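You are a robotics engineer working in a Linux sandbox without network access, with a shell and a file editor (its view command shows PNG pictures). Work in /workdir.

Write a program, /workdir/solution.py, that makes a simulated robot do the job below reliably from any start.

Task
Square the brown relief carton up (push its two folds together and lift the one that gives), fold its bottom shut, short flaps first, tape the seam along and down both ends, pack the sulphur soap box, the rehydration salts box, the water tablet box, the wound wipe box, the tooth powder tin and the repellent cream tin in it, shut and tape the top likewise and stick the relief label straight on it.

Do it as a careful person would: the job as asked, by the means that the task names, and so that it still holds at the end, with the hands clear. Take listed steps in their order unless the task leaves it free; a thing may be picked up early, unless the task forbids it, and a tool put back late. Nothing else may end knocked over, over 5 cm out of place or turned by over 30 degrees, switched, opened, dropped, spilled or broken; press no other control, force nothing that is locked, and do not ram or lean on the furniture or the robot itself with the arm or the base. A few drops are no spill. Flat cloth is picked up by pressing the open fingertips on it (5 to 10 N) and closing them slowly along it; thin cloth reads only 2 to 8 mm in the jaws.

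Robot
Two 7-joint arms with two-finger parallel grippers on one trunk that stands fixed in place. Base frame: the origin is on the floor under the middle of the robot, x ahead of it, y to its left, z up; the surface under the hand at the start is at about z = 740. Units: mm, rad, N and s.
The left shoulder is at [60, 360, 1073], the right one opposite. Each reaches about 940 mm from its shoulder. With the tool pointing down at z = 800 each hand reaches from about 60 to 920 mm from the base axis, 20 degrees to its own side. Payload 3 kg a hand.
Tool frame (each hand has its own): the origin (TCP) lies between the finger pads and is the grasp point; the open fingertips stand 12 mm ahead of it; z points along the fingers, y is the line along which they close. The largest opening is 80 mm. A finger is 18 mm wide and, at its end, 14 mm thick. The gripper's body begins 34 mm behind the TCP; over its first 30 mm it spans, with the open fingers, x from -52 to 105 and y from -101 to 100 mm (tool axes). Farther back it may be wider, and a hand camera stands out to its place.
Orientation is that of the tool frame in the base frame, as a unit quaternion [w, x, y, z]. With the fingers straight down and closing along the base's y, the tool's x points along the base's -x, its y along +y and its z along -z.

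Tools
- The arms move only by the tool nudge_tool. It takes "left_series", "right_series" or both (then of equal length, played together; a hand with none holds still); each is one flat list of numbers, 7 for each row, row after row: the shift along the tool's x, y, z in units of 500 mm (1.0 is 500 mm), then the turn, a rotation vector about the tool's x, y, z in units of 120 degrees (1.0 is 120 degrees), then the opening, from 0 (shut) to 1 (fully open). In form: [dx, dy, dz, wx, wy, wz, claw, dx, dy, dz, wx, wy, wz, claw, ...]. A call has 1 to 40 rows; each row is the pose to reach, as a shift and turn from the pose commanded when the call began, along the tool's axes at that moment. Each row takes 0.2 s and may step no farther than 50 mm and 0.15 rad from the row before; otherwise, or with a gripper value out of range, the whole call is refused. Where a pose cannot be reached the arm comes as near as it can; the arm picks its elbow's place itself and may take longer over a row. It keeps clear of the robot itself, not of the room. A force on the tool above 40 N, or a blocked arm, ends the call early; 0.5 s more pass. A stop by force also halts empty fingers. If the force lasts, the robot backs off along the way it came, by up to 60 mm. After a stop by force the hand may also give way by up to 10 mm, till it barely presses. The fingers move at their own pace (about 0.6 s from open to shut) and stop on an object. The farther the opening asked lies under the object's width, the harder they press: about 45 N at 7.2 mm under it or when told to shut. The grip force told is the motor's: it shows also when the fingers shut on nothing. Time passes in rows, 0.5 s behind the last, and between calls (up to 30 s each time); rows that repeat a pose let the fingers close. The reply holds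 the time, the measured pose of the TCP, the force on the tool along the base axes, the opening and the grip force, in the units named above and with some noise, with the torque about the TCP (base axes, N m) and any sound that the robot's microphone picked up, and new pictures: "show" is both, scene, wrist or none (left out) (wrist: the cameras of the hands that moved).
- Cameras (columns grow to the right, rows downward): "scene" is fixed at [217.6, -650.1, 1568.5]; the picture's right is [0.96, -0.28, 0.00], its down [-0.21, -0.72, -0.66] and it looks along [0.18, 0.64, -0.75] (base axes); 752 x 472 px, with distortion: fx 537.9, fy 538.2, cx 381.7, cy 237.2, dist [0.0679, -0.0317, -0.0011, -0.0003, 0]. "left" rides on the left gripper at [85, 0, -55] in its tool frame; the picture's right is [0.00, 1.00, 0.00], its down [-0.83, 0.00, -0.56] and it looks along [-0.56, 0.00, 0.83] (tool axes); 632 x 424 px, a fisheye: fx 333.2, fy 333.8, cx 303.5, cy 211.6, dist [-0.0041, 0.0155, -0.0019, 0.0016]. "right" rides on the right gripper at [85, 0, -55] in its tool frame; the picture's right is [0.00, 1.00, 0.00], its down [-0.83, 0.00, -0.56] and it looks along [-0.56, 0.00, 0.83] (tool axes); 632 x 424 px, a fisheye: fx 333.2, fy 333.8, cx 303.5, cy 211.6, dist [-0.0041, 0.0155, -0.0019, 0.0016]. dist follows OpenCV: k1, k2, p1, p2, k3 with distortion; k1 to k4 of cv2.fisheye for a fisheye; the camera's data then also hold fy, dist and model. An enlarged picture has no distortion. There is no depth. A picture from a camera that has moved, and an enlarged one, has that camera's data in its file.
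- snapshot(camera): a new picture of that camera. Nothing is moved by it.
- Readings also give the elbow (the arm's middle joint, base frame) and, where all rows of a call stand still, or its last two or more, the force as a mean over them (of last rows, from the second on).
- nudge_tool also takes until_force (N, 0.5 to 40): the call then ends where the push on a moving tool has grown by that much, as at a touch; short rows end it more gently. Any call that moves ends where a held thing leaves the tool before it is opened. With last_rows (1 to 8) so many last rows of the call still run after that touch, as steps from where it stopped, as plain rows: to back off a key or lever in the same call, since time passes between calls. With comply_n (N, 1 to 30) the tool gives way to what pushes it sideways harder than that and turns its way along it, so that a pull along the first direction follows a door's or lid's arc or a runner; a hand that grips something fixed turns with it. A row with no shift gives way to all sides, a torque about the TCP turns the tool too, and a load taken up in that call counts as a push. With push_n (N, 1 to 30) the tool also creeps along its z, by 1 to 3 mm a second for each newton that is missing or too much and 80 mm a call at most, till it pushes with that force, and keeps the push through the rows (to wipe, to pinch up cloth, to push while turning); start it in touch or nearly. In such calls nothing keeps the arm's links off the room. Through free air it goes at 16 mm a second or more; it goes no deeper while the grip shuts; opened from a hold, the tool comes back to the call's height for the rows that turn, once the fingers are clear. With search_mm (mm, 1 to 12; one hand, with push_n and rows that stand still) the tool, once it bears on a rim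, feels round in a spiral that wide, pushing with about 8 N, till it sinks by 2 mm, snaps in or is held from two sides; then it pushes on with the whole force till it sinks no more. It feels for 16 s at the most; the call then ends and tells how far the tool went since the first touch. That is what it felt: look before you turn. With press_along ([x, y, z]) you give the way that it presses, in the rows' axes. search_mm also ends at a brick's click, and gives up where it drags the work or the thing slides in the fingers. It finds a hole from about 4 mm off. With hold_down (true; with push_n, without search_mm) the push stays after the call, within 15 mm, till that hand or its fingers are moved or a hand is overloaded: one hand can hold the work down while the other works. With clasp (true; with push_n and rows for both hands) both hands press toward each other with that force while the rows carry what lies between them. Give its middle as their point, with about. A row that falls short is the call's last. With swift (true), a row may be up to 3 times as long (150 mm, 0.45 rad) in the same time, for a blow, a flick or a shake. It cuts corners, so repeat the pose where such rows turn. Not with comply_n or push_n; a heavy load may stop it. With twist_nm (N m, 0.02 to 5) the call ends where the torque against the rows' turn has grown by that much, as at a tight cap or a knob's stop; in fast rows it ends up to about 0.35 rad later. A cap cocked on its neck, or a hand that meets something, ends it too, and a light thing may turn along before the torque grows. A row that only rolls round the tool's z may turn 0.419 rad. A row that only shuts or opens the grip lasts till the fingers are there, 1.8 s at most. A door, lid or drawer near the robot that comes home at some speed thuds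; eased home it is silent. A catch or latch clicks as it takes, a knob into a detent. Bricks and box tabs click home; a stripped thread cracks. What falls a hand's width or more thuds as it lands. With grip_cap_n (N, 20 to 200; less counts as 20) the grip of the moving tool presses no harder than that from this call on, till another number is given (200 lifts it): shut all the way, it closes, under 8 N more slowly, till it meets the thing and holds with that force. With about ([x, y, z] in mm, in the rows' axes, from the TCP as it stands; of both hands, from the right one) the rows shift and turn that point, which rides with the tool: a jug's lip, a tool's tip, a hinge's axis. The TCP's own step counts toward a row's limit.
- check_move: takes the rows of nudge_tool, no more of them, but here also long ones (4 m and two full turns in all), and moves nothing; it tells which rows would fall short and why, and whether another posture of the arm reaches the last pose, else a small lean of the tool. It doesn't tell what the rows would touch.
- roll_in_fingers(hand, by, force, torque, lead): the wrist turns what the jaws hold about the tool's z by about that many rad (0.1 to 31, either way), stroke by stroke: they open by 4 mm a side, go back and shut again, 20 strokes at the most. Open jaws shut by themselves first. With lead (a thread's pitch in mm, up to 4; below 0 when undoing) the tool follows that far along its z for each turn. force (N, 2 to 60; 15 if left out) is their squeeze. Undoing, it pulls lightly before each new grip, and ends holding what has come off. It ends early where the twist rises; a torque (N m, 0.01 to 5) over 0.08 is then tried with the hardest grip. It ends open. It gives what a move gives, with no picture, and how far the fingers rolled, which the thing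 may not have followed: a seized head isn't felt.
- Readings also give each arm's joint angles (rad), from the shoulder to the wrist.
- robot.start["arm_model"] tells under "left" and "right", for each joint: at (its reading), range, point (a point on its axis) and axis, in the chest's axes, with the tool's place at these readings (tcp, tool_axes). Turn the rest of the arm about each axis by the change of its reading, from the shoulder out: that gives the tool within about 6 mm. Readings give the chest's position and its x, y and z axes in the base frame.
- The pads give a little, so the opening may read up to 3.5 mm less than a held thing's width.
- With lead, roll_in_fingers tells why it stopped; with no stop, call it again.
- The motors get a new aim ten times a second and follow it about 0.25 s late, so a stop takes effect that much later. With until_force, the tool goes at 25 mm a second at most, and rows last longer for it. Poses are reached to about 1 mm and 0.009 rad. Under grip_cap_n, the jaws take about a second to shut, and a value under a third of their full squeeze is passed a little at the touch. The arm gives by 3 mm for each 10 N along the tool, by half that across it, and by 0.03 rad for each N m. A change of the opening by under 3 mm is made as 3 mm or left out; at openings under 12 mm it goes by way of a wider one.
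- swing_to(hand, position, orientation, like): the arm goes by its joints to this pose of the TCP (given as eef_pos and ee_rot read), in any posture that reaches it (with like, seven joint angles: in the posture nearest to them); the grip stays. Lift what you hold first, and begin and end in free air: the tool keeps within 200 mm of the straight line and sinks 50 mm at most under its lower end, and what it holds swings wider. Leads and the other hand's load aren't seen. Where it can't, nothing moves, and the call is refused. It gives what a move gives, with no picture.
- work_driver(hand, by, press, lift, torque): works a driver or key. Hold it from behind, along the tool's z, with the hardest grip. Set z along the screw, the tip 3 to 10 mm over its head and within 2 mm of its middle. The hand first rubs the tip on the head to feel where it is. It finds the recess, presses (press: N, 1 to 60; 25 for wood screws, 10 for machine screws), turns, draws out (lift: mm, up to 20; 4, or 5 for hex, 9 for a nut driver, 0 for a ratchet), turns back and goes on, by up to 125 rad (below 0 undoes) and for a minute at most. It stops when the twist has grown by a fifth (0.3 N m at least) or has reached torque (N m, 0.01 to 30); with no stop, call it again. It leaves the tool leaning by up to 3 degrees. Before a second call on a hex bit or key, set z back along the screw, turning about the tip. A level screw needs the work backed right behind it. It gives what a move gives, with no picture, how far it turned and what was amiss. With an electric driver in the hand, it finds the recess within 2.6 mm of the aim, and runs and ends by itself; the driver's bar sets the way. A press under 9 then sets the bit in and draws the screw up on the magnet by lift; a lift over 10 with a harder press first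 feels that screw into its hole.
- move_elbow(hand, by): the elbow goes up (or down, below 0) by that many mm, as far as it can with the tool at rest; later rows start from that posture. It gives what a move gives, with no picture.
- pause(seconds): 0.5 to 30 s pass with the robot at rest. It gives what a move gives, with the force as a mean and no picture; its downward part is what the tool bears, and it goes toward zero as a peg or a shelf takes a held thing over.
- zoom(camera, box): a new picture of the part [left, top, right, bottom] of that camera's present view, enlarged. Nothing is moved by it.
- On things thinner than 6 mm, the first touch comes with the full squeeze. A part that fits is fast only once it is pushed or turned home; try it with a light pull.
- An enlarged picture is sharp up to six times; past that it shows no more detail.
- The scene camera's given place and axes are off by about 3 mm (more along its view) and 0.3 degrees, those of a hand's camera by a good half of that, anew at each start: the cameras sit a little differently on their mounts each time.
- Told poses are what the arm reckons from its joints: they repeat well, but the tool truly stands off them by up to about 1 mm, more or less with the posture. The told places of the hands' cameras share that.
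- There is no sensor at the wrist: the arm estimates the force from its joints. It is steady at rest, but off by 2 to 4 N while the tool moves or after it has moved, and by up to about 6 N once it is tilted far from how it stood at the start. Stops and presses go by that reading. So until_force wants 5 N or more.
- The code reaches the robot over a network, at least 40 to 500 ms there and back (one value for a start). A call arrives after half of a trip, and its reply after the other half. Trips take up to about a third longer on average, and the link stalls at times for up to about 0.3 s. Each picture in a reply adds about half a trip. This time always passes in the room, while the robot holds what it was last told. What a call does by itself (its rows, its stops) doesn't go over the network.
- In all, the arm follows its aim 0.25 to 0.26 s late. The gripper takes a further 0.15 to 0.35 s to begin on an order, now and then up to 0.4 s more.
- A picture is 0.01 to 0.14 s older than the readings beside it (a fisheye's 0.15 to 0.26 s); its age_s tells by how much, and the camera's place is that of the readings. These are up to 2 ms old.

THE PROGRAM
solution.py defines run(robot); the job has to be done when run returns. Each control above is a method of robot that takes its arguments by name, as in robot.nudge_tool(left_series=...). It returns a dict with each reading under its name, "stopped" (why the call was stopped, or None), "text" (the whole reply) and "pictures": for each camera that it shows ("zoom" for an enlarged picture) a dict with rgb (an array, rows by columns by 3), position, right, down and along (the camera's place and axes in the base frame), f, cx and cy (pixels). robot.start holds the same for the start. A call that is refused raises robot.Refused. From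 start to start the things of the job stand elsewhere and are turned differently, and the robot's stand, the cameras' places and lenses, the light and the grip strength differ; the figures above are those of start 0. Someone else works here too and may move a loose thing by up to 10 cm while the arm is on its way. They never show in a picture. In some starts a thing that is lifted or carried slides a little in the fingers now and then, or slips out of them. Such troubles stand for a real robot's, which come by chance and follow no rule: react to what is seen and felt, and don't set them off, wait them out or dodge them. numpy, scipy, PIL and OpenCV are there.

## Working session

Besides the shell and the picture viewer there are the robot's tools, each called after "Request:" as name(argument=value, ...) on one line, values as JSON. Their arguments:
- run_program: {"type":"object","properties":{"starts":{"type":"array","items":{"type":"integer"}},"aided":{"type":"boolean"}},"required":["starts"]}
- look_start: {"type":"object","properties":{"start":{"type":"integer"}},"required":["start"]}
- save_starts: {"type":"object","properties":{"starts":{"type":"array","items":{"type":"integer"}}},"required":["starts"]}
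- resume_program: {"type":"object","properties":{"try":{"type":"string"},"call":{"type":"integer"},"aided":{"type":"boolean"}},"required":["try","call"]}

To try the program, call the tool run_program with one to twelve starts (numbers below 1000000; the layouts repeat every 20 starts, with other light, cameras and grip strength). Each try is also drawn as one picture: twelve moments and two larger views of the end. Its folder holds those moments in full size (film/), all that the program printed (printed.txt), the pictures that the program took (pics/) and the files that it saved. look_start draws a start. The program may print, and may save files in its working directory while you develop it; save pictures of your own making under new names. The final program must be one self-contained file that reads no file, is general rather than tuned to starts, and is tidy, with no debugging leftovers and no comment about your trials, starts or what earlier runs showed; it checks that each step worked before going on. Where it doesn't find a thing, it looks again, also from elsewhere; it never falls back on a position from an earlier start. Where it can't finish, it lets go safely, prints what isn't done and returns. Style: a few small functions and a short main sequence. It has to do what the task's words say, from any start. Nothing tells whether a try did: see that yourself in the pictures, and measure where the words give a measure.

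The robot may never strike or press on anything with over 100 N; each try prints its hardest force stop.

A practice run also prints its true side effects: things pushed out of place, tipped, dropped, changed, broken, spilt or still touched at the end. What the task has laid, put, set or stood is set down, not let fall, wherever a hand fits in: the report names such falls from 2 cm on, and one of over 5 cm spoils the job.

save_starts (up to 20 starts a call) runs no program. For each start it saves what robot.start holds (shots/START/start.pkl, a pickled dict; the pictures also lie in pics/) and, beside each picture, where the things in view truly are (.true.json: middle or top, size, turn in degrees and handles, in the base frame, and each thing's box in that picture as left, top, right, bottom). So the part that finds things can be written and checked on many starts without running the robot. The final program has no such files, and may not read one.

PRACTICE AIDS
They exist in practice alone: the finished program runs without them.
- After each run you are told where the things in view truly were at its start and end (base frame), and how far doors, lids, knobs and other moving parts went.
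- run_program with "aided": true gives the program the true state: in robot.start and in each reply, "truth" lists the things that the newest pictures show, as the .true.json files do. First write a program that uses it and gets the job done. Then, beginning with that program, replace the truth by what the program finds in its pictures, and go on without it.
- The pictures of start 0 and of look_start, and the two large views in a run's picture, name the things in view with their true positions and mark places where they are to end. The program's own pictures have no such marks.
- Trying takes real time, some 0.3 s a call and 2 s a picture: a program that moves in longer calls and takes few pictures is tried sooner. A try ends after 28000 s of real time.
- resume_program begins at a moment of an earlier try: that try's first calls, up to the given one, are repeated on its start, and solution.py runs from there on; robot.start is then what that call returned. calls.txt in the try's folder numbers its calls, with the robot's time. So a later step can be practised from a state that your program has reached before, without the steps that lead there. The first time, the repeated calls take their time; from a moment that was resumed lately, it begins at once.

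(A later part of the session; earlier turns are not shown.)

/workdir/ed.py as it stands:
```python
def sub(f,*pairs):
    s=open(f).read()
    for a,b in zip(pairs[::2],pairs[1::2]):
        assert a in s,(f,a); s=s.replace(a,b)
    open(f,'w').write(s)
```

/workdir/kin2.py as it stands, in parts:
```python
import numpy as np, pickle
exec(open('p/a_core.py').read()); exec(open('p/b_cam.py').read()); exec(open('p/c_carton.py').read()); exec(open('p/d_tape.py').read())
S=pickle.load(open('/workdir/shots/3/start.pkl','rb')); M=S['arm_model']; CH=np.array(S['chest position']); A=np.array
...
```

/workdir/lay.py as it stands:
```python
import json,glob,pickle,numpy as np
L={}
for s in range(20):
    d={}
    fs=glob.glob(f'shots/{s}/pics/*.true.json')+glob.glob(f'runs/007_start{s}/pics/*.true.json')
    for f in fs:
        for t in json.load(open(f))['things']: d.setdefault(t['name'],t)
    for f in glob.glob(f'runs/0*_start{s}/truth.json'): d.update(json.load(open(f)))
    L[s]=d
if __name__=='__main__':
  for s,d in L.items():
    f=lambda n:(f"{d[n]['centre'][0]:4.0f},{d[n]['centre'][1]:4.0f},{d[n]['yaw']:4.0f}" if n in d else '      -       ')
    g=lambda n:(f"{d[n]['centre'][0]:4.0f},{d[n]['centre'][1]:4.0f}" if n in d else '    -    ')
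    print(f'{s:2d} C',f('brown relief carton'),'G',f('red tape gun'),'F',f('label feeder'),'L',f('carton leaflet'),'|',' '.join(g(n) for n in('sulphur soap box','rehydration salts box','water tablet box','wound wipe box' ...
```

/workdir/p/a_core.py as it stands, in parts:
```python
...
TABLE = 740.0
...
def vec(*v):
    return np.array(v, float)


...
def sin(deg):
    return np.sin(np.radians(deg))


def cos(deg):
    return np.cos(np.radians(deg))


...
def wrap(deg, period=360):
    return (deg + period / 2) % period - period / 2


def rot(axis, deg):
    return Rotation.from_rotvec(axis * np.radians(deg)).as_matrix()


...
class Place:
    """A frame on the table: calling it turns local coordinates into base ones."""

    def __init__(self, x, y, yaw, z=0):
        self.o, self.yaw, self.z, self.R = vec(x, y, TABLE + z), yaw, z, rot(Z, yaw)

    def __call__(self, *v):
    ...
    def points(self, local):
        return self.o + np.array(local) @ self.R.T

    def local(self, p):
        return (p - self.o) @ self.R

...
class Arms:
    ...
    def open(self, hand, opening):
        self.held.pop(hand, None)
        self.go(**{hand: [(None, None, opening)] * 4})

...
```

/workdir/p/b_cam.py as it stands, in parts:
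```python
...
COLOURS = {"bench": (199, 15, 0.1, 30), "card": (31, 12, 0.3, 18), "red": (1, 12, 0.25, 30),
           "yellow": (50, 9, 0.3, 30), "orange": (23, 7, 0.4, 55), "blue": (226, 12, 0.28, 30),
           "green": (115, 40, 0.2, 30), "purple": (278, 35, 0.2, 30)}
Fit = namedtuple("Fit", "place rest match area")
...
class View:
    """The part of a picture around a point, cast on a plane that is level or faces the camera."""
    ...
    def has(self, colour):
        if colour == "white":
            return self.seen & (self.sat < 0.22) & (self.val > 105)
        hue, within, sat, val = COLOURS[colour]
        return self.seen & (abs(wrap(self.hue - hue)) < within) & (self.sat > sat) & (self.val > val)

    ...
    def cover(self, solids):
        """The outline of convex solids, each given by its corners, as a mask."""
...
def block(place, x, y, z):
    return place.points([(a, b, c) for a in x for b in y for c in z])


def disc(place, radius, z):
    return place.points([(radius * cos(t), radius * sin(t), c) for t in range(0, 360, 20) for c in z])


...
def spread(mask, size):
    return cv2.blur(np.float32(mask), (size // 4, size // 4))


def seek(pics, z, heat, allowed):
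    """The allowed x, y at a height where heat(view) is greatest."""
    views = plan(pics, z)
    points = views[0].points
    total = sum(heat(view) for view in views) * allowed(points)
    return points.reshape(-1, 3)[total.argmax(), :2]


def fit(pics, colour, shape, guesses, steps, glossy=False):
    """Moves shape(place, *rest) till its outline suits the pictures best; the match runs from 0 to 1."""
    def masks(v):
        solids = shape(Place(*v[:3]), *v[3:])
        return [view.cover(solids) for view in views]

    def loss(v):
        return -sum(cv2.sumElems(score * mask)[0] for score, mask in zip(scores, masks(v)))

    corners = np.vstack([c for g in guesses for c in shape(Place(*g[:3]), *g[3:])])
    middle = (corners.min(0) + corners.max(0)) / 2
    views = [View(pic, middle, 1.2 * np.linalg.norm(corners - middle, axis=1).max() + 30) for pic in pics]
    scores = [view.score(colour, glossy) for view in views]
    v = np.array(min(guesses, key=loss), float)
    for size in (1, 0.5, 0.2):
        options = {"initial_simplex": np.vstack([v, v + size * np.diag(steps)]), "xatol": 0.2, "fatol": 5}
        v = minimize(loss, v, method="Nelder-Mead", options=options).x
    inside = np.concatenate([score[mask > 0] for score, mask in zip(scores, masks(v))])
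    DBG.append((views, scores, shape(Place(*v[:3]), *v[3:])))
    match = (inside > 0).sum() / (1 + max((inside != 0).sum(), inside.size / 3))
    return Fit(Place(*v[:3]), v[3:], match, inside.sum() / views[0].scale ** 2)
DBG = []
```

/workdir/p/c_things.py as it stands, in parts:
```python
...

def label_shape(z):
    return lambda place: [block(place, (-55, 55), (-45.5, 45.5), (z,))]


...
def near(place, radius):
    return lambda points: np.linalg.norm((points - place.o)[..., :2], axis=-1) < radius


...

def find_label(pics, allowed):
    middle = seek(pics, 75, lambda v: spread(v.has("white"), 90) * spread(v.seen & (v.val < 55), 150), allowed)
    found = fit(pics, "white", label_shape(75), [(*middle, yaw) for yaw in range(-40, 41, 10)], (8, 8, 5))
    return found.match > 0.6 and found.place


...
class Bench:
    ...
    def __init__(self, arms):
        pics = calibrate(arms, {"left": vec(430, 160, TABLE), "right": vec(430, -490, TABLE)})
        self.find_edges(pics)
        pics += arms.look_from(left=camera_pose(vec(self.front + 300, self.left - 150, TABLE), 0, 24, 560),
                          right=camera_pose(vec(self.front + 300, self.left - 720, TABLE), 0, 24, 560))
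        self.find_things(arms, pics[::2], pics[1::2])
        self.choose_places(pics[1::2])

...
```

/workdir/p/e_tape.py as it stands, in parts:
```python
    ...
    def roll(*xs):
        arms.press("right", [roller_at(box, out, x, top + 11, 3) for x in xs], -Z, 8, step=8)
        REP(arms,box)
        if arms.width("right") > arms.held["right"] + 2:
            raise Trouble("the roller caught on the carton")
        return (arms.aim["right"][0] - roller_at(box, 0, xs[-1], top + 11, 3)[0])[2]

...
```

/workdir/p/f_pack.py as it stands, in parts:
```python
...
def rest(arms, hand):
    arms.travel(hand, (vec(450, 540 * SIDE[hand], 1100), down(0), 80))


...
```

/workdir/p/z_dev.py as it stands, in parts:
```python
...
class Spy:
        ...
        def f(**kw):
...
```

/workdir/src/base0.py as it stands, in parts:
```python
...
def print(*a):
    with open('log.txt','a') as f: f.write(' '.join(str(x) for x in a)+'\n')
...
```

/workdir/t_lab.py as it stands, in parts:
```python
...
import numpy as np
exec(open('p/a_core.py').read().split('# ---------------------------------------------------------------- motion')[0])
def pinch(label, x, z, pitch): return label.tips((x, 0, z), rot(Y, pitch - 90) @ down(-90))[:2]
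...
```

```bash
cd /workdir && cat t_in.py | head -30; cat t_find.py | head -30; cat runs/100_start5/pics/086_right.json | head -c 700; cat ed.py; cat kin.py
```

```text
import pickle,glob,sys,numpy as np,cv2
from scipy.spatial.transform import Rotation as Rot
for d in sorted(glob.glob('runs/%s_*'%sys.argv[1])):
    out=[]
    for f in sorted(glob.glob(d+'/in_*.pkl')):
        pic,(p,R),sq,gain,t=pickle.load(open(f,'rb'))
        im=np.float32(pic['rgb']*gain); h,s,v=cv2.split(cv2.cvtColor(cv2.GaussianBlur(im,(0,0),.8),cv2.COLOR_RGB2HSV))
        m=(abs((h+180)%360-180)<12)&(s>.3)&(v>30); m[235:]=0
        n,lab,st,c=cv2.connectedComponentsWithStats(np.uint8(m)); k=1+st[1:,4].argmax() if n>1 else 0
        loc=(np.array(t['centre'])-p)@R if t else None
        out.append(f"{f[-8:-4]} {np.round(loc).astype(int).tolist() if t else None}")
        cv2.imwrite(f.replace('.pkl','.jpg'),pic['rgb'][...,::-1])
    print(d[5:],' '.join(out).replace(', ',','))
from vlib import *
from lay import L
import sys
COL={"sulphur soap box":"yellow","water tablet box":"blue","rehydration salts box":"orange","wound wipe box":"green","tooth powder tin":"red","repellent cream tin":"purple"}
def flat_shape(p): return [block(p,(-141,141),(-300,110),(0,9))]
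def gun_shape(p): return [block(p,(-153,-26),(-32,-7),(17,42)),disc(p.moved(34,8),37,(56,))]
def label_shape(p): return [block(p,(-55,55),(-45.5,45.5),(75,))]
def good_shape(size):
    l,w,h=size
    return lambda p:[disc(p,l/2,(0,h)) if l==w else block(p,(-l/2,l/2),(-w/2,w/2),(0,h))]
def err(p,t,yo=0,per=360): 
    d=Place(*t['centre'][:2],t['yaw']+yo).local(p.o); return f"{d[0]:4.0f}{d[1]:4.0f}{wrap(p.yaw-t['yaw']-yo,per):4.0f}"
for s in range(20):
    t0=time.time()
    l,r=sv(s); T=L[s]; V=plan([l,r])
    b=cv2.erode(np.uint8(V[0].has('bench')|V[1].has('bench')),np.ones((5,5)))>0
    lo,hi=np.percentile(V[0].points[b],[.2,99.8],axis=0)+[[-8],[8]]
    on=lambda P:(P[...,0]>lo[0]+10)&(P[...,0]<lo[0]+480)&(P[...,1]>lo[1])&(P[...,1]<hi[1])
    c=seek([r],5,lambda v:spread(v.has('card'),280),on)
    f,_,m=fit([l,r],'card',flat_shape,[(*Place(*c,a)(0,95,0)[:2],a) for a in range(-45,46,15)],(20,20,8))
    out=f"{s:2d} e{lo[0]:.0f} r{lo[1]:.0f} l{hi[1]:.0f} C{err(f,T['brown relief carton'],90)} {m:.2f}"
    left=lambda P:on(P)&(f.local(P)[...,1]>115)
    h=seek([r],56,lambda v:spread(v.has('red'),70),lambda P:on(P)&(f.local(P)[...,1]<-300))
    g,_,m=fit([r],'red',gun_shape,[(*Place(*h,a)(-34,-8,0)[:2],a) for a in range(-90,91,10)],(8,8,5))
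    out+=" G"+(err(g,T['red tape gun']) if 'red tape gun' in T else ' '*12)+f" {m:.2f}"
    h=seek([l],75,lambda v:spread(v.has('white'),90)*spread(v.seen&(v.val<55),150),left)
    g,_,m=fit([l],'white',label_shape,[(*h,a) for a in range(-40,41,10)],(8,8,5))
    out+=" L"+(err(g,T['relief label'],90) if 'relief label' in T else ' '*12)+f" {m:.2f}|"
    for n,(size,*_) in GOODS.items():
        h=seek([l],size[2],lambda v:spread(v.has(COL[n])+.2*v.has('white'),48),lambda P:left(P)&(abs(g.local(P)[...,:2]).max(-1)>60))
{"position": [426.9, -537.5, 1121.3], "right": [0.4356, 0.9001, -0.0011], "down": [0.7932, -0.3832, 0.4731], "along": [0.4254, -0.207, -0.881], "f": 333.2, "cx": 303.5, "cy": 211.6, "fy": 333.8, "dist": [-0.0041, 0.0155, -0.0019, 0.0016], "model": "fisheye", "age_s": 0.189}def sub(f,*pairs):
    s=open(f).read()
    for a,b in zip(pairs[::2],pairs[1::2]):
        assert a in s,(f,a); s=s.replace(a,b)
    open(f,'w').write(s)
import numpy as np, pickle
from scipy.spatial.transform import Rotation as Rot
from devlib import *
S=pickle.load(open('/workdir/shots/3/start.pkl','rb')); M=S['arm_model']; CH=A(S['chest position'])
def rod(a,t):
    K=A([[0,-a[2],a[1]],[a[2],0,-a[0]],[-a[1],a[0],0]]); return np.eye(3)+np.sin(t)*K+(1-np.cos(t))*K@K
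def fk(h,q):
    m=M[h]; R=np.eye(3); t=np.zeros(3); P=[];Ax=[]
    for i in range(7):
        a=unit(m['axis'][i]); p=A(m['point'][i]); P.append(R@p+t+CH); Ax.append(R@a)
        Q=rod(a,q[i]-m['at'][i]); t=t+R@(p-Q@p); R=R@Q
    return R@A(m['tcp'])+t+CH,R@A(m['tool_axes']).T,A(P),A(Ax)
def ik(h,q,p,R,q0=None,n=30,k=.1):
    q=A(q,float); lo,hi=A(M[h]['range']).T
    for _ in range(n):
        c,Rc,P,Ax=fk(h,q); e=np.r_[(p-c)/300,Rot.from_matrix(R@Rc.T).as_rotvec()]
        J=np.vstack([np.cross(Ax,c-P).T/300,Ax.T]); Ji=J.T@np.linalg.inv(J@J.T+1e-3*np.eye(6))
        d=Ji@e
        if q0 is not None: d+=(np.eye(7)-np.linalg.pinv(J)@J)@(A(q0)-q)*k
        q=np.clip(q+np.clip(d,-.3,.3),lo,hi)
    c,Rc,P,Ax=fk(h,q)
    return q,np.linalg.norm(p-c),Rot.from_matrix(R@Rc.T).magnitude(),P
def path(h,q,W,q0=None,show=True):
    p,R=fk(h,q)[:2]; lo,hi=A(M[h]['range']).T
    for p1,R1 in W:
        p1=A(p1,float); rv=Rot.from_matrix(R.T@R1).as_rotvec(); m=int(max(1,np.linalg.norm(p1-p)/40,np.linalg.norm(rv)/.15))
        for j in range(1,m+1): q,e,er,P=ik(h,q,p+(p1-p)*j/m,R@Rot.from_rotvec(rv*j/m).as_matrix(),q0,n=4 if j<m else 12)
        p,R=p1,R1
        if show: print(h[0],p1.round(),'q',q.round(2),'marg',np.minimum(q-lo,hi-q).min().round(2),'err',round(e),round(er,2),'elb',P[3].round(),'wr',P[4].round())
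    return q
```

```bash
cd /workdir && cat > off.py <<'E'
"""offline: the program's code plus loaders for a run's pictures"""
import glob,json,pickle,time,sys
exec(''.join(open(f).read() for f in sorted(glob.glob('/workdir/p/[a-y]_*.py'))))
def short(*a): print(*a)
from PIL import Image
def load(run,name):
    d=glob.glob(f'/workdir/runs/{run}*')[0]; 
    return loadf(f'{d}/pics/{name}.png',d)
def loadf(f,d):
    pic=json.load(open(f[:-4]+'.json')); pic['rgb']=np.array(Image.open(f).convert('RGB')); h=f[:-4].split('_')[-1]
    sq=pickle.load(open(d+'/bench.pkl','rb'))[0]
    axes=np.array([pic["right"], pic["down"], pic["along"]]); pic['position']=np.array(pic['position'])
    return dict(pic, axes=Rotation.from_rotvec(sq[h]).as_matrix().T @ axes, opening=80,rgb=cv2.GaussianBlur(np.float32(pic["rgb"] * sq['gain'][h]), (0, 0), 0.7))
def overlay(views,solids,k=1.4):
    ims=[]
    for v in views:
        im=np.uint8(np.clip(k*cv2.cvtColor(cv2.merge([v.hue,v.sat,v.val]),cv2.COLOR_HSV2BGR),0,255))
        for s in solids: cv2.drawContours(im,cv2.findContours(v.cover([s]),cv2.RETR_LIST,cv2.CHAIN_APPROX_NONE)[0],-1,(255,0,255),1)
        ims.append(im)
    return np.hstack(ims)
CASES=[('100_start5',(86,90,95),(560,-600)),('100_start7',(172,176,180),(330,-790)),('100_start10',(391,396,400),(700,-290))]
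E
cat > t_gc.py <<'E'
from off import *
rows=[]
for run,ns,c in CASES:
    r=[]
    for n in ns[:2]:
        v=View(load(run,f'{n:03d}_right'),vec(*c,780),260,300)
        im=np.uint8(np.clip(1.4*cv2.cvtColor(cv2.merge([v.hue,v.sat,v.val]),cv2.COLOR_HSV2BGR),0,255))
        m=np.zeros_like(im); m[v.has('red')]=(0,0,255); m[v.has('card')]=(60,120,160)
        m[(abs(wrap(v.hue-27))<12)&(v.sat>.68)&(v.val>20)]=(0,200,255)
        r+=[im,m]
        w=(abs(wrap(v.hue-27))<12)&(v.sat>.3)&(v.val>20)
        print(run,np.histogram(v.sat[w],bins=np.arange(.3,1.01,.05))[0],np.percentile(v.hue[w&(v.sat>.68)],(10,50,90)).round())
    rows.append(np.hstack(r))
cv2.imwrite('v/m.png',np.vstack(rows))
E
python3 t_gc.py
```

```text
100_start5 [ 35  59 228 125  59 146 118 356 544 622 197  18   0   0] [30. 31. 32.]
100_start5 [ 39  45  54  83  68  89 131 381 640 964  63   0   0   0] [30. 32. 32.]
100_start7 [ 60  38  35  42  39  59  41  70 130 746   0   0   0   0] [28. 31. 32.]
100_start7 [ 97  99 135 281 109  60  63  78 148 737  15  10   4   0] [26. 31. 32.]
100_start10 [ 937  682 5133 7410 1771 1508 1098  982 1362 1168   35    0    0    0] [30. 31. 32.]
100_start10 [ 775  455 1695 2275  666  249  399  323  196  755   54    0    0    0] [27. 31. 32.]
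```

View /workdir/v/m.png

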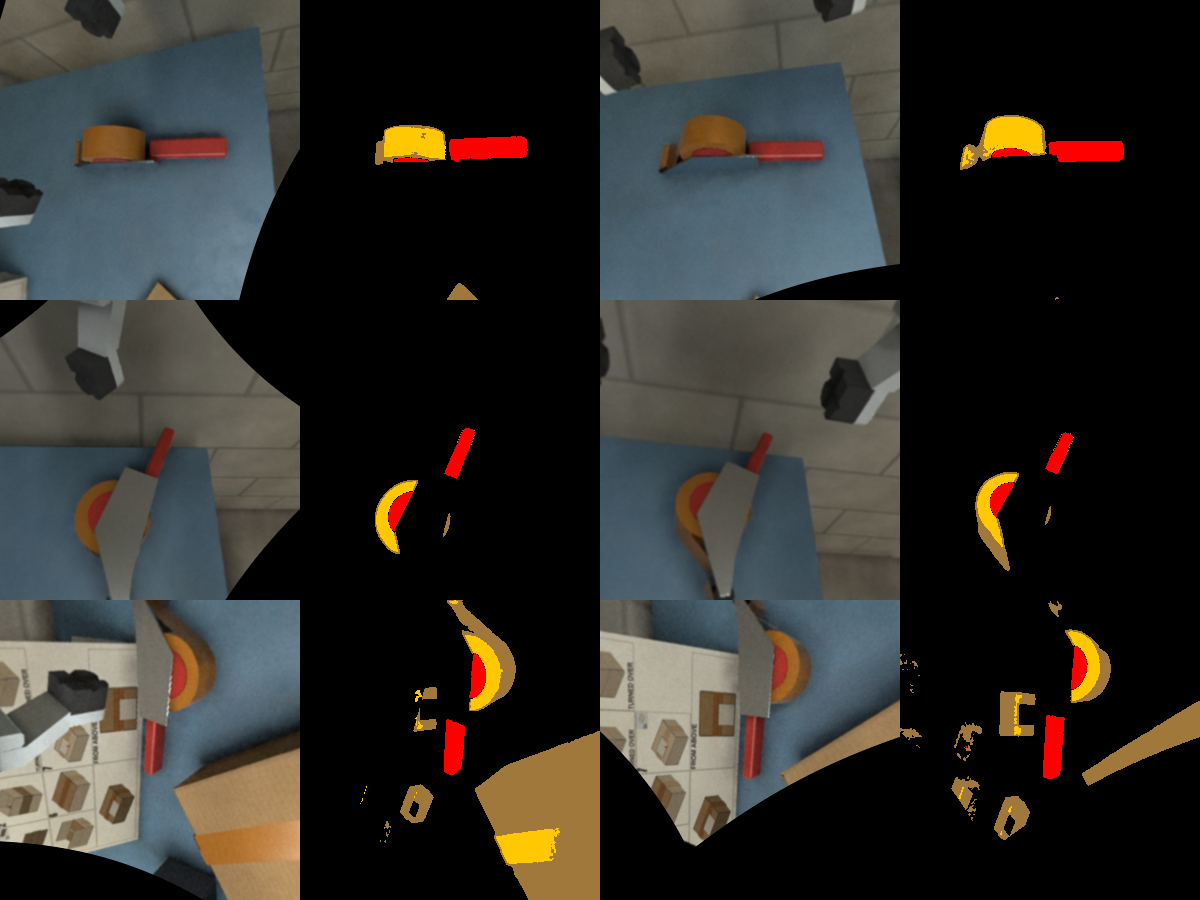

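```bash
cd /workdir && cp -r p p_bak4 && python3 - <<'E'
from ed import sub
sub('p/a_core.py','''    def __init__(self, x, y, yaw, z=0):
        self.o, self.yaw, self.z, self.R = vec(x, y, TABLE + z), yaw, z, rot(Z, yaw)
''','''    def __init__(self, x, y, yaw, z=0, pitch=0, roll=0):
        self.o, self.yaw, self.z, self.roll = vec(x, y, TABLE + z), yaw, z, roll
        self.R = Rotation.from_euler("ZYX", (yaw, pitch, roll), degrees=True).as_matrix()
''')
sub('p/b_cam.py','''"purple": (278, 35, 0.2, 30)}''','''"purple": (278, 35, 0.2, 30), "roll": (27, 12, 0.62, 20)}''',
'''        hue, within, sat, val = COLOURS[colour]
''','''        if colour == "gun":
            return self.has("red") | self.has("roll")
        hue, within, sat, val = COLOURS[colour]
''')
sub('p/c_things.py','''def label_shape(z):''','''def fallen_shape(place, z, pitch, roll):
    """Handle and roll of a gun that lies any way up; its place is the middle of the roll."""
    gun = Place(*place.o[:2], place.yaw, z, pitch, roll)
    return [block(gun, (-187, -60), (-38.5, -16.5), (-17, 17)), disc(gun, 52, (-25, 25))]


def label_shape(z):''','''def find_label(pics, allowed):''','''def find_fallen(pics, allowed):
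    """The frame of a gun that lies any way up, and perhaps on something else."""
    def heat(view):
        return spread(view.has("gun"), 100) * np.sqrt(spread(view.has("red"), 280))

    middles = {z: seek(pics, z + 20, heat, allowed) for z in (40, 130, 220)}
    found = max((fit(pics, "gun", fallen_shape, [(*middle, yaw, z, pitch, roll) for z, middle in middles.items()
                                                 for yaw in range(0, 360, 12) for pitch in (-18, 0, 25)],
                     (15, 15, 8, 15, 10, 20)) for roll in (0, 90, 180, 270)), key=lambda option: option.area)
    return found.match > 0.5 and Place(*found.place.o[:2], found.place.yaw, *found.rest)


def find_label(pics, allowed):''')
E
cat > t_gf.py <<'E'
from off import *
rows=[]
_f=fit
def fit(*a):
    r=_f(*a); print('  ',r.place.o[:2].round(),round(r.place.yaw),r.rest.round(),round(r.match,2),round(r.area)); return r
for run,ns,c in CASES:
    t=time.time(); pics=[load(run,f'{n:03d}_right') for n in ns]
    g=find_fallen(pics,near(Place(*c,0),400)); print(run,time.time()-t)
    S=[block(g, (-187, -60), (-38.5, -16.5), (-17, 17)), disc(g, 52, (-25, 25))]
    rows.append(overlay([View(p,g(-30,0,0),220,400) for p in pics],S))
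cv2.imwrite('v/m.png',np.vstack(rows))
E
python3 t_gf.py; grep -h edges runs/09[37]_*/short.txt runs/100_*/short.txt
```

```text
100_start5 1.6185543537139893
100_start7 1.5198726654052734
edges 220.0 -768.0 504.0 682.0 open (390,-66,0.0) park (420,-576,0.0) spot (480,-136,33.0) worth 36
edges 224.0 -860.0 404.0 686.0 open (390,-246,0.0) park (424,-756,0.0) spot (464,-271,33.0) worth 56
edges 372.0 -964.0 308.0 798.0 open (487,-255,0.0) park (572,-765,0.0) spot (502,-255,33.0) worth 11
edges 320.0 -812.0 460.0 802.0 open (435,-129,0.0) park (520,-639,0.0) spot (510,-199,33.0) worth 65
edges 372.0 -812.0 456.0 858.0 open (487,-80,0.0) park (572,-590,0.0) spot (522,-130,33.0) worth 65
edges 320.0 -912.0 356.0 798.0 open (435,-217,0.0) park (520,-727,0.0) spot (460,-272,33.0) worth 53
edges 220.0 -768.0 504.0 682.0 open (390,-66,0.0) park (420,-576,0.0) spot (480,-136,33.0) worth 36
edges 272.0 -912.0 352.0 758.0 open (390,-234,0.0) park (472,-744,0.0) spot (472,-259,33.0) worth 57
edges 220.0 -860.0 408.0 670.0 open (390,-174,0.0) park (420,-684,0.0) spot (460,-264,33.0) worth 50
edges 372.0 -964.0 308.0 798.0 open (487,-255,0.0) park (572,-765,0.0) spot (502,-255,33.0) worth 11
edges 320.0 -812.0 460.0 802.0 open (435,-129,0.0) park (520,-639,0.0) spot (510,-199,33.0) worth 65
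edges 220.0 -812.0 456.0 674.0 open (390,-125,0.0) park (420,-635,0.0) spot (480,-195,33.0) worth 31
edges 220.0 -964.0 308.0 670.0 open (390,-276,0.0) park (420,-786,0.0) spot (370,-316,33.0) worth 58
edges 320.0 -864.0 404.0 770.0 open (435,-178,0.0) park (520,-688,0.0) spot (500,-233,33.0) worth 53
edges 272.0 -912.0 356.0 758.0 open (390,-233,0.0) park (472,-743,0.0) spot (472,-258,33.0) worth 57
edges 220.0 -912.0 356.0 718.0 open (390,-181,0.0) park (420,-691,0.0) spot (490,-251,33.0) worth 57
edges 372.0 -964.0 308.0 798.0 open (487,-255,0.0) park (572,-765,0.0) spot (502,-255,33.0) worth 11
edges 220.0 -816.0 456.0 670.0 open (390,-125,0.0) park (420,-635,0.0) spot (470,-215,33.0) worth 23
edges 320.0 -812.0 460.0 802.0 open (435,-129,0.0) park (520,-639,0.0) spot (510,-199,33.0) worth 65
edges 372.0 -812.0 456.0 862.0 open (487,-85,0.0) park (572,-595,0.0) spot (522,-130,33.0) worth 65
edges 220.0 -812.0 456.0 674.0 open (390,-125,0.0) park (420,-635,0.0) spot (480,-195,33.0) worth 31
edges 220.0 -964.0 308.0 670.0 open (390,-275,0.0) park (420,-785,0.0) spot (380,-315,33.0) worth 58Traceback (most recent call last):
  File "/workdir/t_gf.py", line 9, in <module>
    S=[block(g, (-187, -60), (-38.5, -16.5), (-17, 17)), disc(g, 52, (-25, 25))]
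       ~~~~~^^^^^^^^^^^^^^^^^^^^^^^^^^^^^^^^^^^^^^^^^^^
  File "<string>", line 371, in block
AttributeError: 'numpy.bool' object has no attribute 'points'
```

View /workdir/v/m.png

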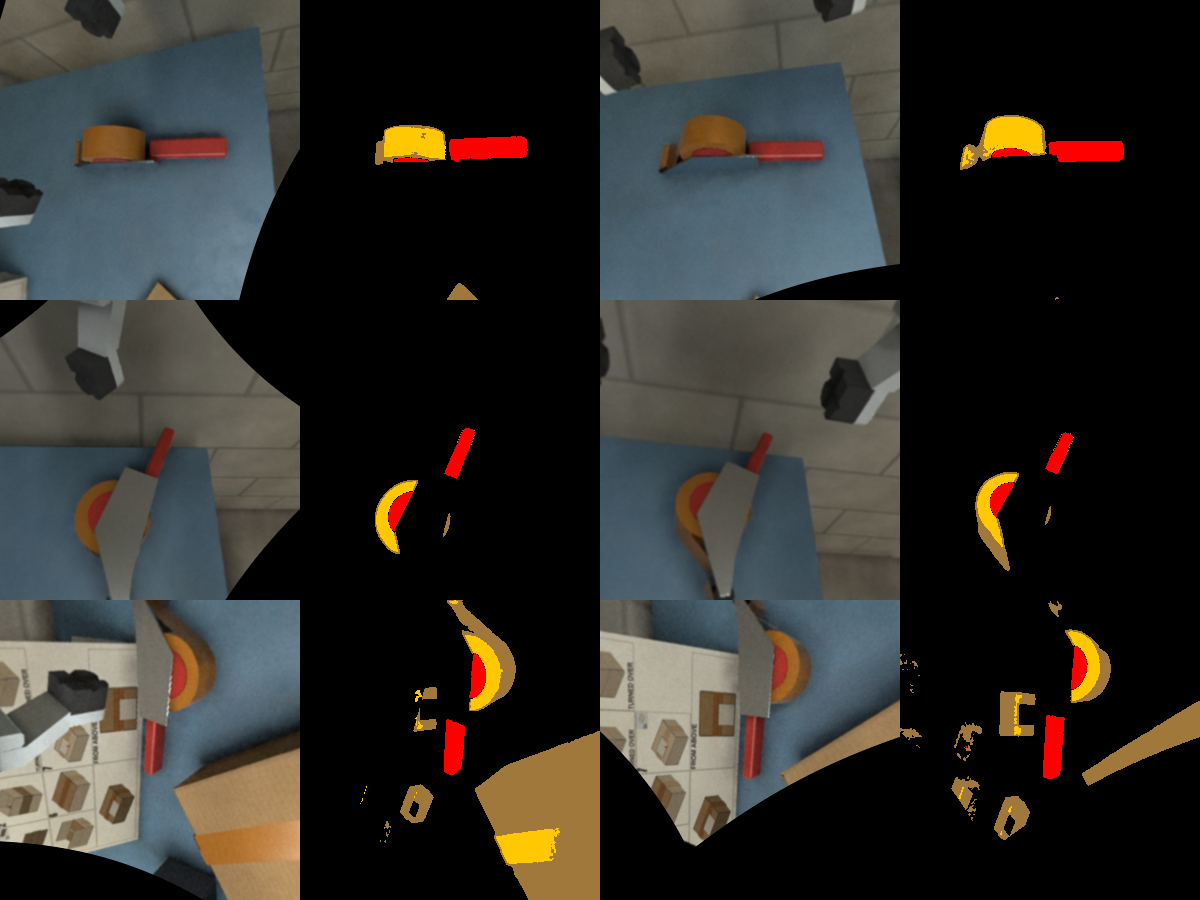

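```bash
cd /workdir && python3 - <<'E'
from ed import sub
sub('p/c_things.py','''def fallen_shape(place, z, pitch, roll):
    """Handle and roll of a gun that lies any way up; its place is the middle of the roll."""
    gun = Place(*place.o[:2], place.yaw, z, pitch, roll)
    return [block(gun, (-187, -60), (-38.5, -16.5), (-17, 17)), disc(gun, 52, (-25, 25))]
''','''def fallen_shape(place, z, pitch, roll):
    """What shows of handle and roll when the gun lies any way up; its place is the middle of the roll."""
    gun, plate_up = Place(*place.o[:2], place.yaw, z, pitch, roll), cos(roll) < -0.4
    rim = [(52 * cos(t), 52 * sin(t), side) for t in range(10, 180 if plate_up else 360, 20) for side in (-25, 25)]
    return [block(gun, (-187, -88 if plate_up else -60), (-38.5, -16.5), (-17, 17)), gun.points(rim)]
''')
E
cat > t_gf.py <<'E'
from off import *
import off
rows=[]
_f=fit
def fit(*a):
    r=_f(*a); print('  ',r.place.o[:2].round(),round(r.place.yaw),r.rest.round(),round(r.match,2),round(r.area)); return r
off.fit=fit
for run,ns,c in CASES:
    t=time.time(); pics=[load(run,f'{n:03d}_right') for n in ns]
    g=find_fallen(pics,near(Place(*c,0),400)); print(run,time.time()-t)
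    S=[block(g, (-187, -60), (-38.5, -16.5), (-17, 17)), disc(g, 52, (-25, 25))]
    rows.append(overlay([View(p,g(-30,0,0),220,400) for p in pics],S))
cv2.imwrite('v/m.png',np.vstack(rows))
E
rm v/m.png; python3 t_gf.py
```

```text
   [ 624. -612.] 346 [ 47. -17. -19.] 0.7 11027
   [ 620. -610.] 355 [60. -8. 81.] 0.85 18094
   [ 610. -598.] 10 [ 80. -34. 227.] 0.84 13881
   [ 622. -615.] 358 [ 56. -26. 253.] 0.84 14439
100_start5 1.4728286266326904
   [ 388. -677.] 48 [23. -4. -5.] 0.4 3225
   [ 391. -680.] 58 [33.  5. 95.] 0.45 4992
   [ 386. -674.] 70 [ 32.  -3. 173.] 0.79 7059
   [ 391. -684.] 63 [ 47. -19. 229.] 0.62 4819
100_start7 1.4225671291351318
   [ 654. -417.] 247 [ 28. -12. -81.] 0.63 6971
   [ 657. -418.] 251 [ 15.  11. 106.] 0.64 7518
   [ 661. -434.] 149 [ 24. -42. 246.] 0.69 4379
   [ 656. -418.] 248 [ 24. -11. 275.] 0.62 6127
100_start10 1.4370074272155762
```

View /workdir/v/m.png

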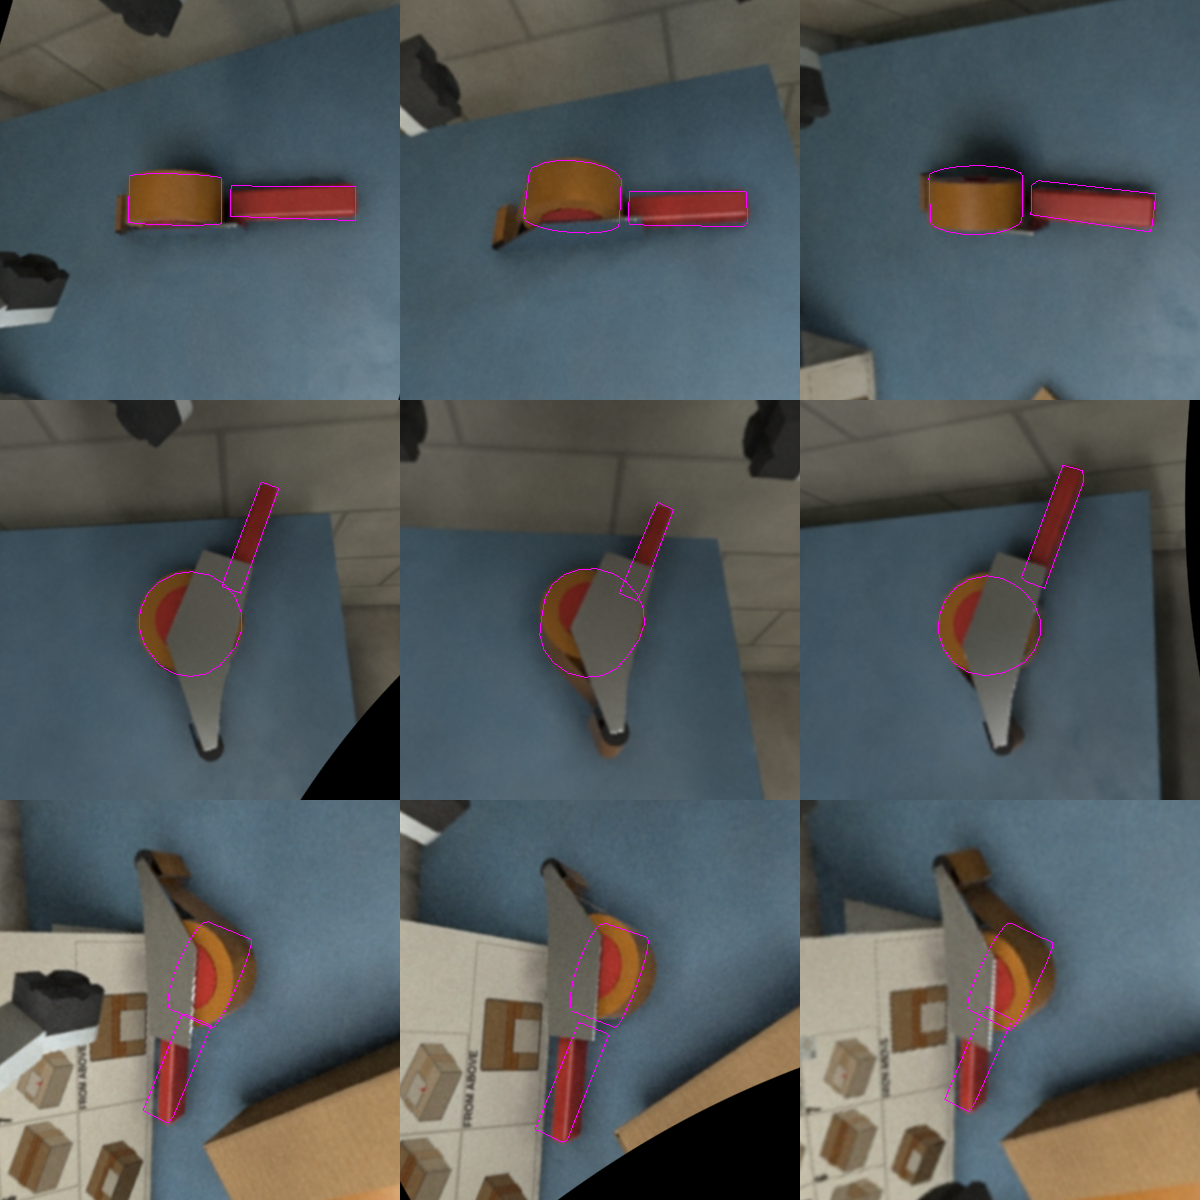

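```bash
cd /workdir && python3 - <<'E'
from ed import sub
s=open('p/c_things.py').read()
a=s.index('def fallen_shape'); b=s.index('def label_shape')
s=s[:a]+'''def gun_parts(gun, view):
    """Masks of the red and the brown that a gun shows in a view; its frame is at the middle of the roll."""
    side = gun.local(view.eye)[2]
    hub = view.cover([disc(gun, 37, (np.copysign(25, side),))]) * (abs(side) > 25)
    red = hub | view.cover([block(gun, (-187, -60), (-38.5, -16.5), (-17, 17))])
    plate = gun.points([(x, y, -28) for x, y in ((-79, 14), (-79, -40), (107, -72), (116, -58), (21, 18))])
    clear = 1 - view.cover([plate]) * (side < -28)
    return red * clear, view.cover([disc(gun, 52, (-25, 25))]) * (1 - red) * clear


'''+s[b:]
a=s.index('def find_fallen'); b=s.index('def find_label')
s=s[:a]+'''def find_fallen(pics, allowed):
    """The frame of a gun that lies any way up, and perhaps on something else."""
    def heat(view):
        return spread(view.has("roll") | view.has("red"), 100) * np.sqrt(spread(view.has("red"), 280))

    def loss(v):
        return -sum(cv2.sumElems(score * mask)[0] for view, both in zip(views, scores)
                    for score, mask in zip(both, gun_parts(Place(*v), view)))

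    middles = [vec(*seek(pics, z + 20, heat, allowed), z) for z in (40, 130, 220)]
    views = [View(pic, middles[1] + TABLE * Z, 300, 300) for pic in pics]
    scores = [(view.score("red"), (view.score("roll") + view.score("card")) / 2) for view in views]
    best = min((descend(loss, [(x, y, yaw, z, pitch, roll) for x, y, z in middles for yaw in range(0, 360, 12)
                               for pitch in (-18, 0, 25)], (15, 15, 8, 15, 10, 20)) for roll in range(0, 360, 45)), key=loss)
    DBG.append((views,best,-loss(best)/len(views)/views[0].scale**2))
    return -loss(best) > 400 * len(views) and Place(*best)


'''+s[b:]
open('p/c_things.py','w').write(s)
sub('p/b_cam.py','''        if colour == "gun":
            return self.has("red") | self.has("roll")
''','','''    v = np.array(min(guesses, key=loss), float)
    for size in (1, 0.5, 0.2):
        options = {"initial_simplex": np.vstack([v, v + size * np.diag(steps)]), "xatol": 0.2, "fatol": 5}
        v = minimize(loss, v, method="Nelder-Mead", options=options).x
''','''    v = descend(loss, guesses, steps)
''','''def fit(pics''','''def descend(loss, guesses, steps):
    v = np.array(min(guesses, key=loss), float)
    for size in (1, 0.5, 0.2):
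        options = {"initial_simplex": np.vstack([v, v + size * np.diag(steps)]), "xatol": 0.2, "fatol": 5}
        v = minimize(loss, v, method="Nelder-Mead", options=options).x
    return v


def fit(pics''')
E
cat > t_gf.py <<'E'
from off import *
import off
rows=[]
_d=descend
def descend(loss,*a):
    r=_d(loss,*a); print('  ',r.round(),round(loss(r))); return r
off.descend=descend
for run,ns,c in CASES:
    t=time.time(); pics=[load(run,f'{n:03d}_right') for n in ns]
    g=find_fallen(pics,near(Place(*c,0),400)); print(run,time.time()-t)
    S=[block(g, (-187, -60), (-38.5, -16.5), (-17, 17)), disc(g, 52, (-25, 25)),g.points([(x, y, -28) for x, y in ((-79, 14), (-79, -40), (107, -72), (116, -58), (21, 18))])]
    rows.append(overlay([View(p,g(-30,0,0),180,330) for p in pics],S))
cv2.imwrite('v/m.png',np.vstack(rows))
E
rm v/m.png; python3 t_gf.py
```

```text
   [ 621. -605.  359.   60.   -6.   90.] -4800
   [ 621. -604.  360.   60.   -7.   92.] -4797
   [ 620. -606.  359.   60.   -7.   90.] -4800
   [ 621. -606.   -1.   60.   -7.   90.] -4800
   [ 621. -615.   -3.   57.  -28.  258.] -4388
   [ 621. -616.   -3.   56.  -26.  258.] -4389
   [ 621. -614.  357.   57.  -26.  260.] -4404
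   [ 621. -614.  357.   57.  -26.  260.] -4405
100_start5 6.35256290435791
   [ 385. -674.   50.   29.   -8.   -4.] -924
   [ 385. -677.   52.   35.   -1.   42.] -667
   [ 386. -675.   70.   30.   -2.  168.] -2021
   [ 387. -676.   69.   28.   -1.  167.] -2018
   [ 386. -674.   70.   32.   -3.  169.] -2012
   [ 386. -675.   69.   30.   -2.  168.] -2017
   [ 400. -686.   54.   32.  -14.  257.] -634
   [ 387. -676.   49.   25.   -8.  354.] -920
100_start7 6.091283082962036
   [ 664. -427.  203.    8.  -35.   10.] -1233
   [ 661. -426.  186.   11.  -36.   14.] -1236
   [ 469. -323.  216.  188.   60.   78.] -3217
   [ 656. -428.  192.    3.  -55.  181.] -1048
   [ 483. -327.  235.  213.  -31.  200.] -2750
   [ 465. -360.  181.  234.  -30.  212.] -2424
   [ 654. -422.  244.   29.   -8.  306.] -1527
   [ 661. -424.  241.   33.   -4.  355.] -1724
100_start10 6.14421820640564
```

View /workdir/v/m.png

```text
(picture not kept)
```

```bash
cd /workdir && python3 - <<'E'
from ed import sub
sub('p/c_things.py','''    scores = [(view.score("red"), (view.score("roll") + view.score("card")) / 2) for view in views]
''','''    scores = [(2 * view.score("red"), view.score("roll") + np.float32(view.has("card")) / 4) for view in views]
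''')
E
rm v/m.png; python3 t_gf.py
```

```text
   [ 620. -605.  360.   59.   -7.   90.] -7635
   [ 620. -604.  360.   59.   -7.   92.] -7630
   [ 620. -605.  359.   59.   -7.   91.] -7634
   [ 621. -606.   -1.   57.   -6.   91.] -7626
   [ 622. -614.   -3.   55.  -25.  259.] -6969
   [ 623. -617.   -3.   53.  -25.  257.] -6966
   [ 620. -615.  357.   57.  -27.  258.] -6973
   [ 620. -609.  358.   58.  -28.  265.] -6949
100_start5 6.54701566696167
   [ 384. -674.   50.   30.   -6.    3.] -1399
   [ 389. -677.   51.   33.    1.   47.] -1370
   [ 389. -677.   68.   29.   -0.  158.] -3354
   [ 391. -680.   67.   25.    1.  155.] -3329
   [ 386. -675.   69.   29.   -2.  168.] -3386
   [ 386. -675.   69.   29.   -1.  168.] -3379
   [ 395. -681.   57.   45.  -16.  254.] -1165
   [ 388. -678.   48.   21.   -7.  355.] -1379
100_start7 6.386448621749878
   [ 660. -419.  246.   18.   -7.  -62.] -2298
   [ 659. -428.  190.   13.  -35.   17.] -1384
   [ 662. -428.  203.   -4.  -53.  177.] -1284
   [ 656. -429.  202.    3.  -54.  176.] -1280
   [ 659. -427.  208.    5.  -49.  173.] -1342
   [ 665. -425.  264.   32.   -4.  180.] -4056
   [ 638. -418.  241.   58.  -16.  297.] -2265
   [ 647. -420.  243.   42.  -13.  298.] -2322
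100_start10 7.251548528671265
```

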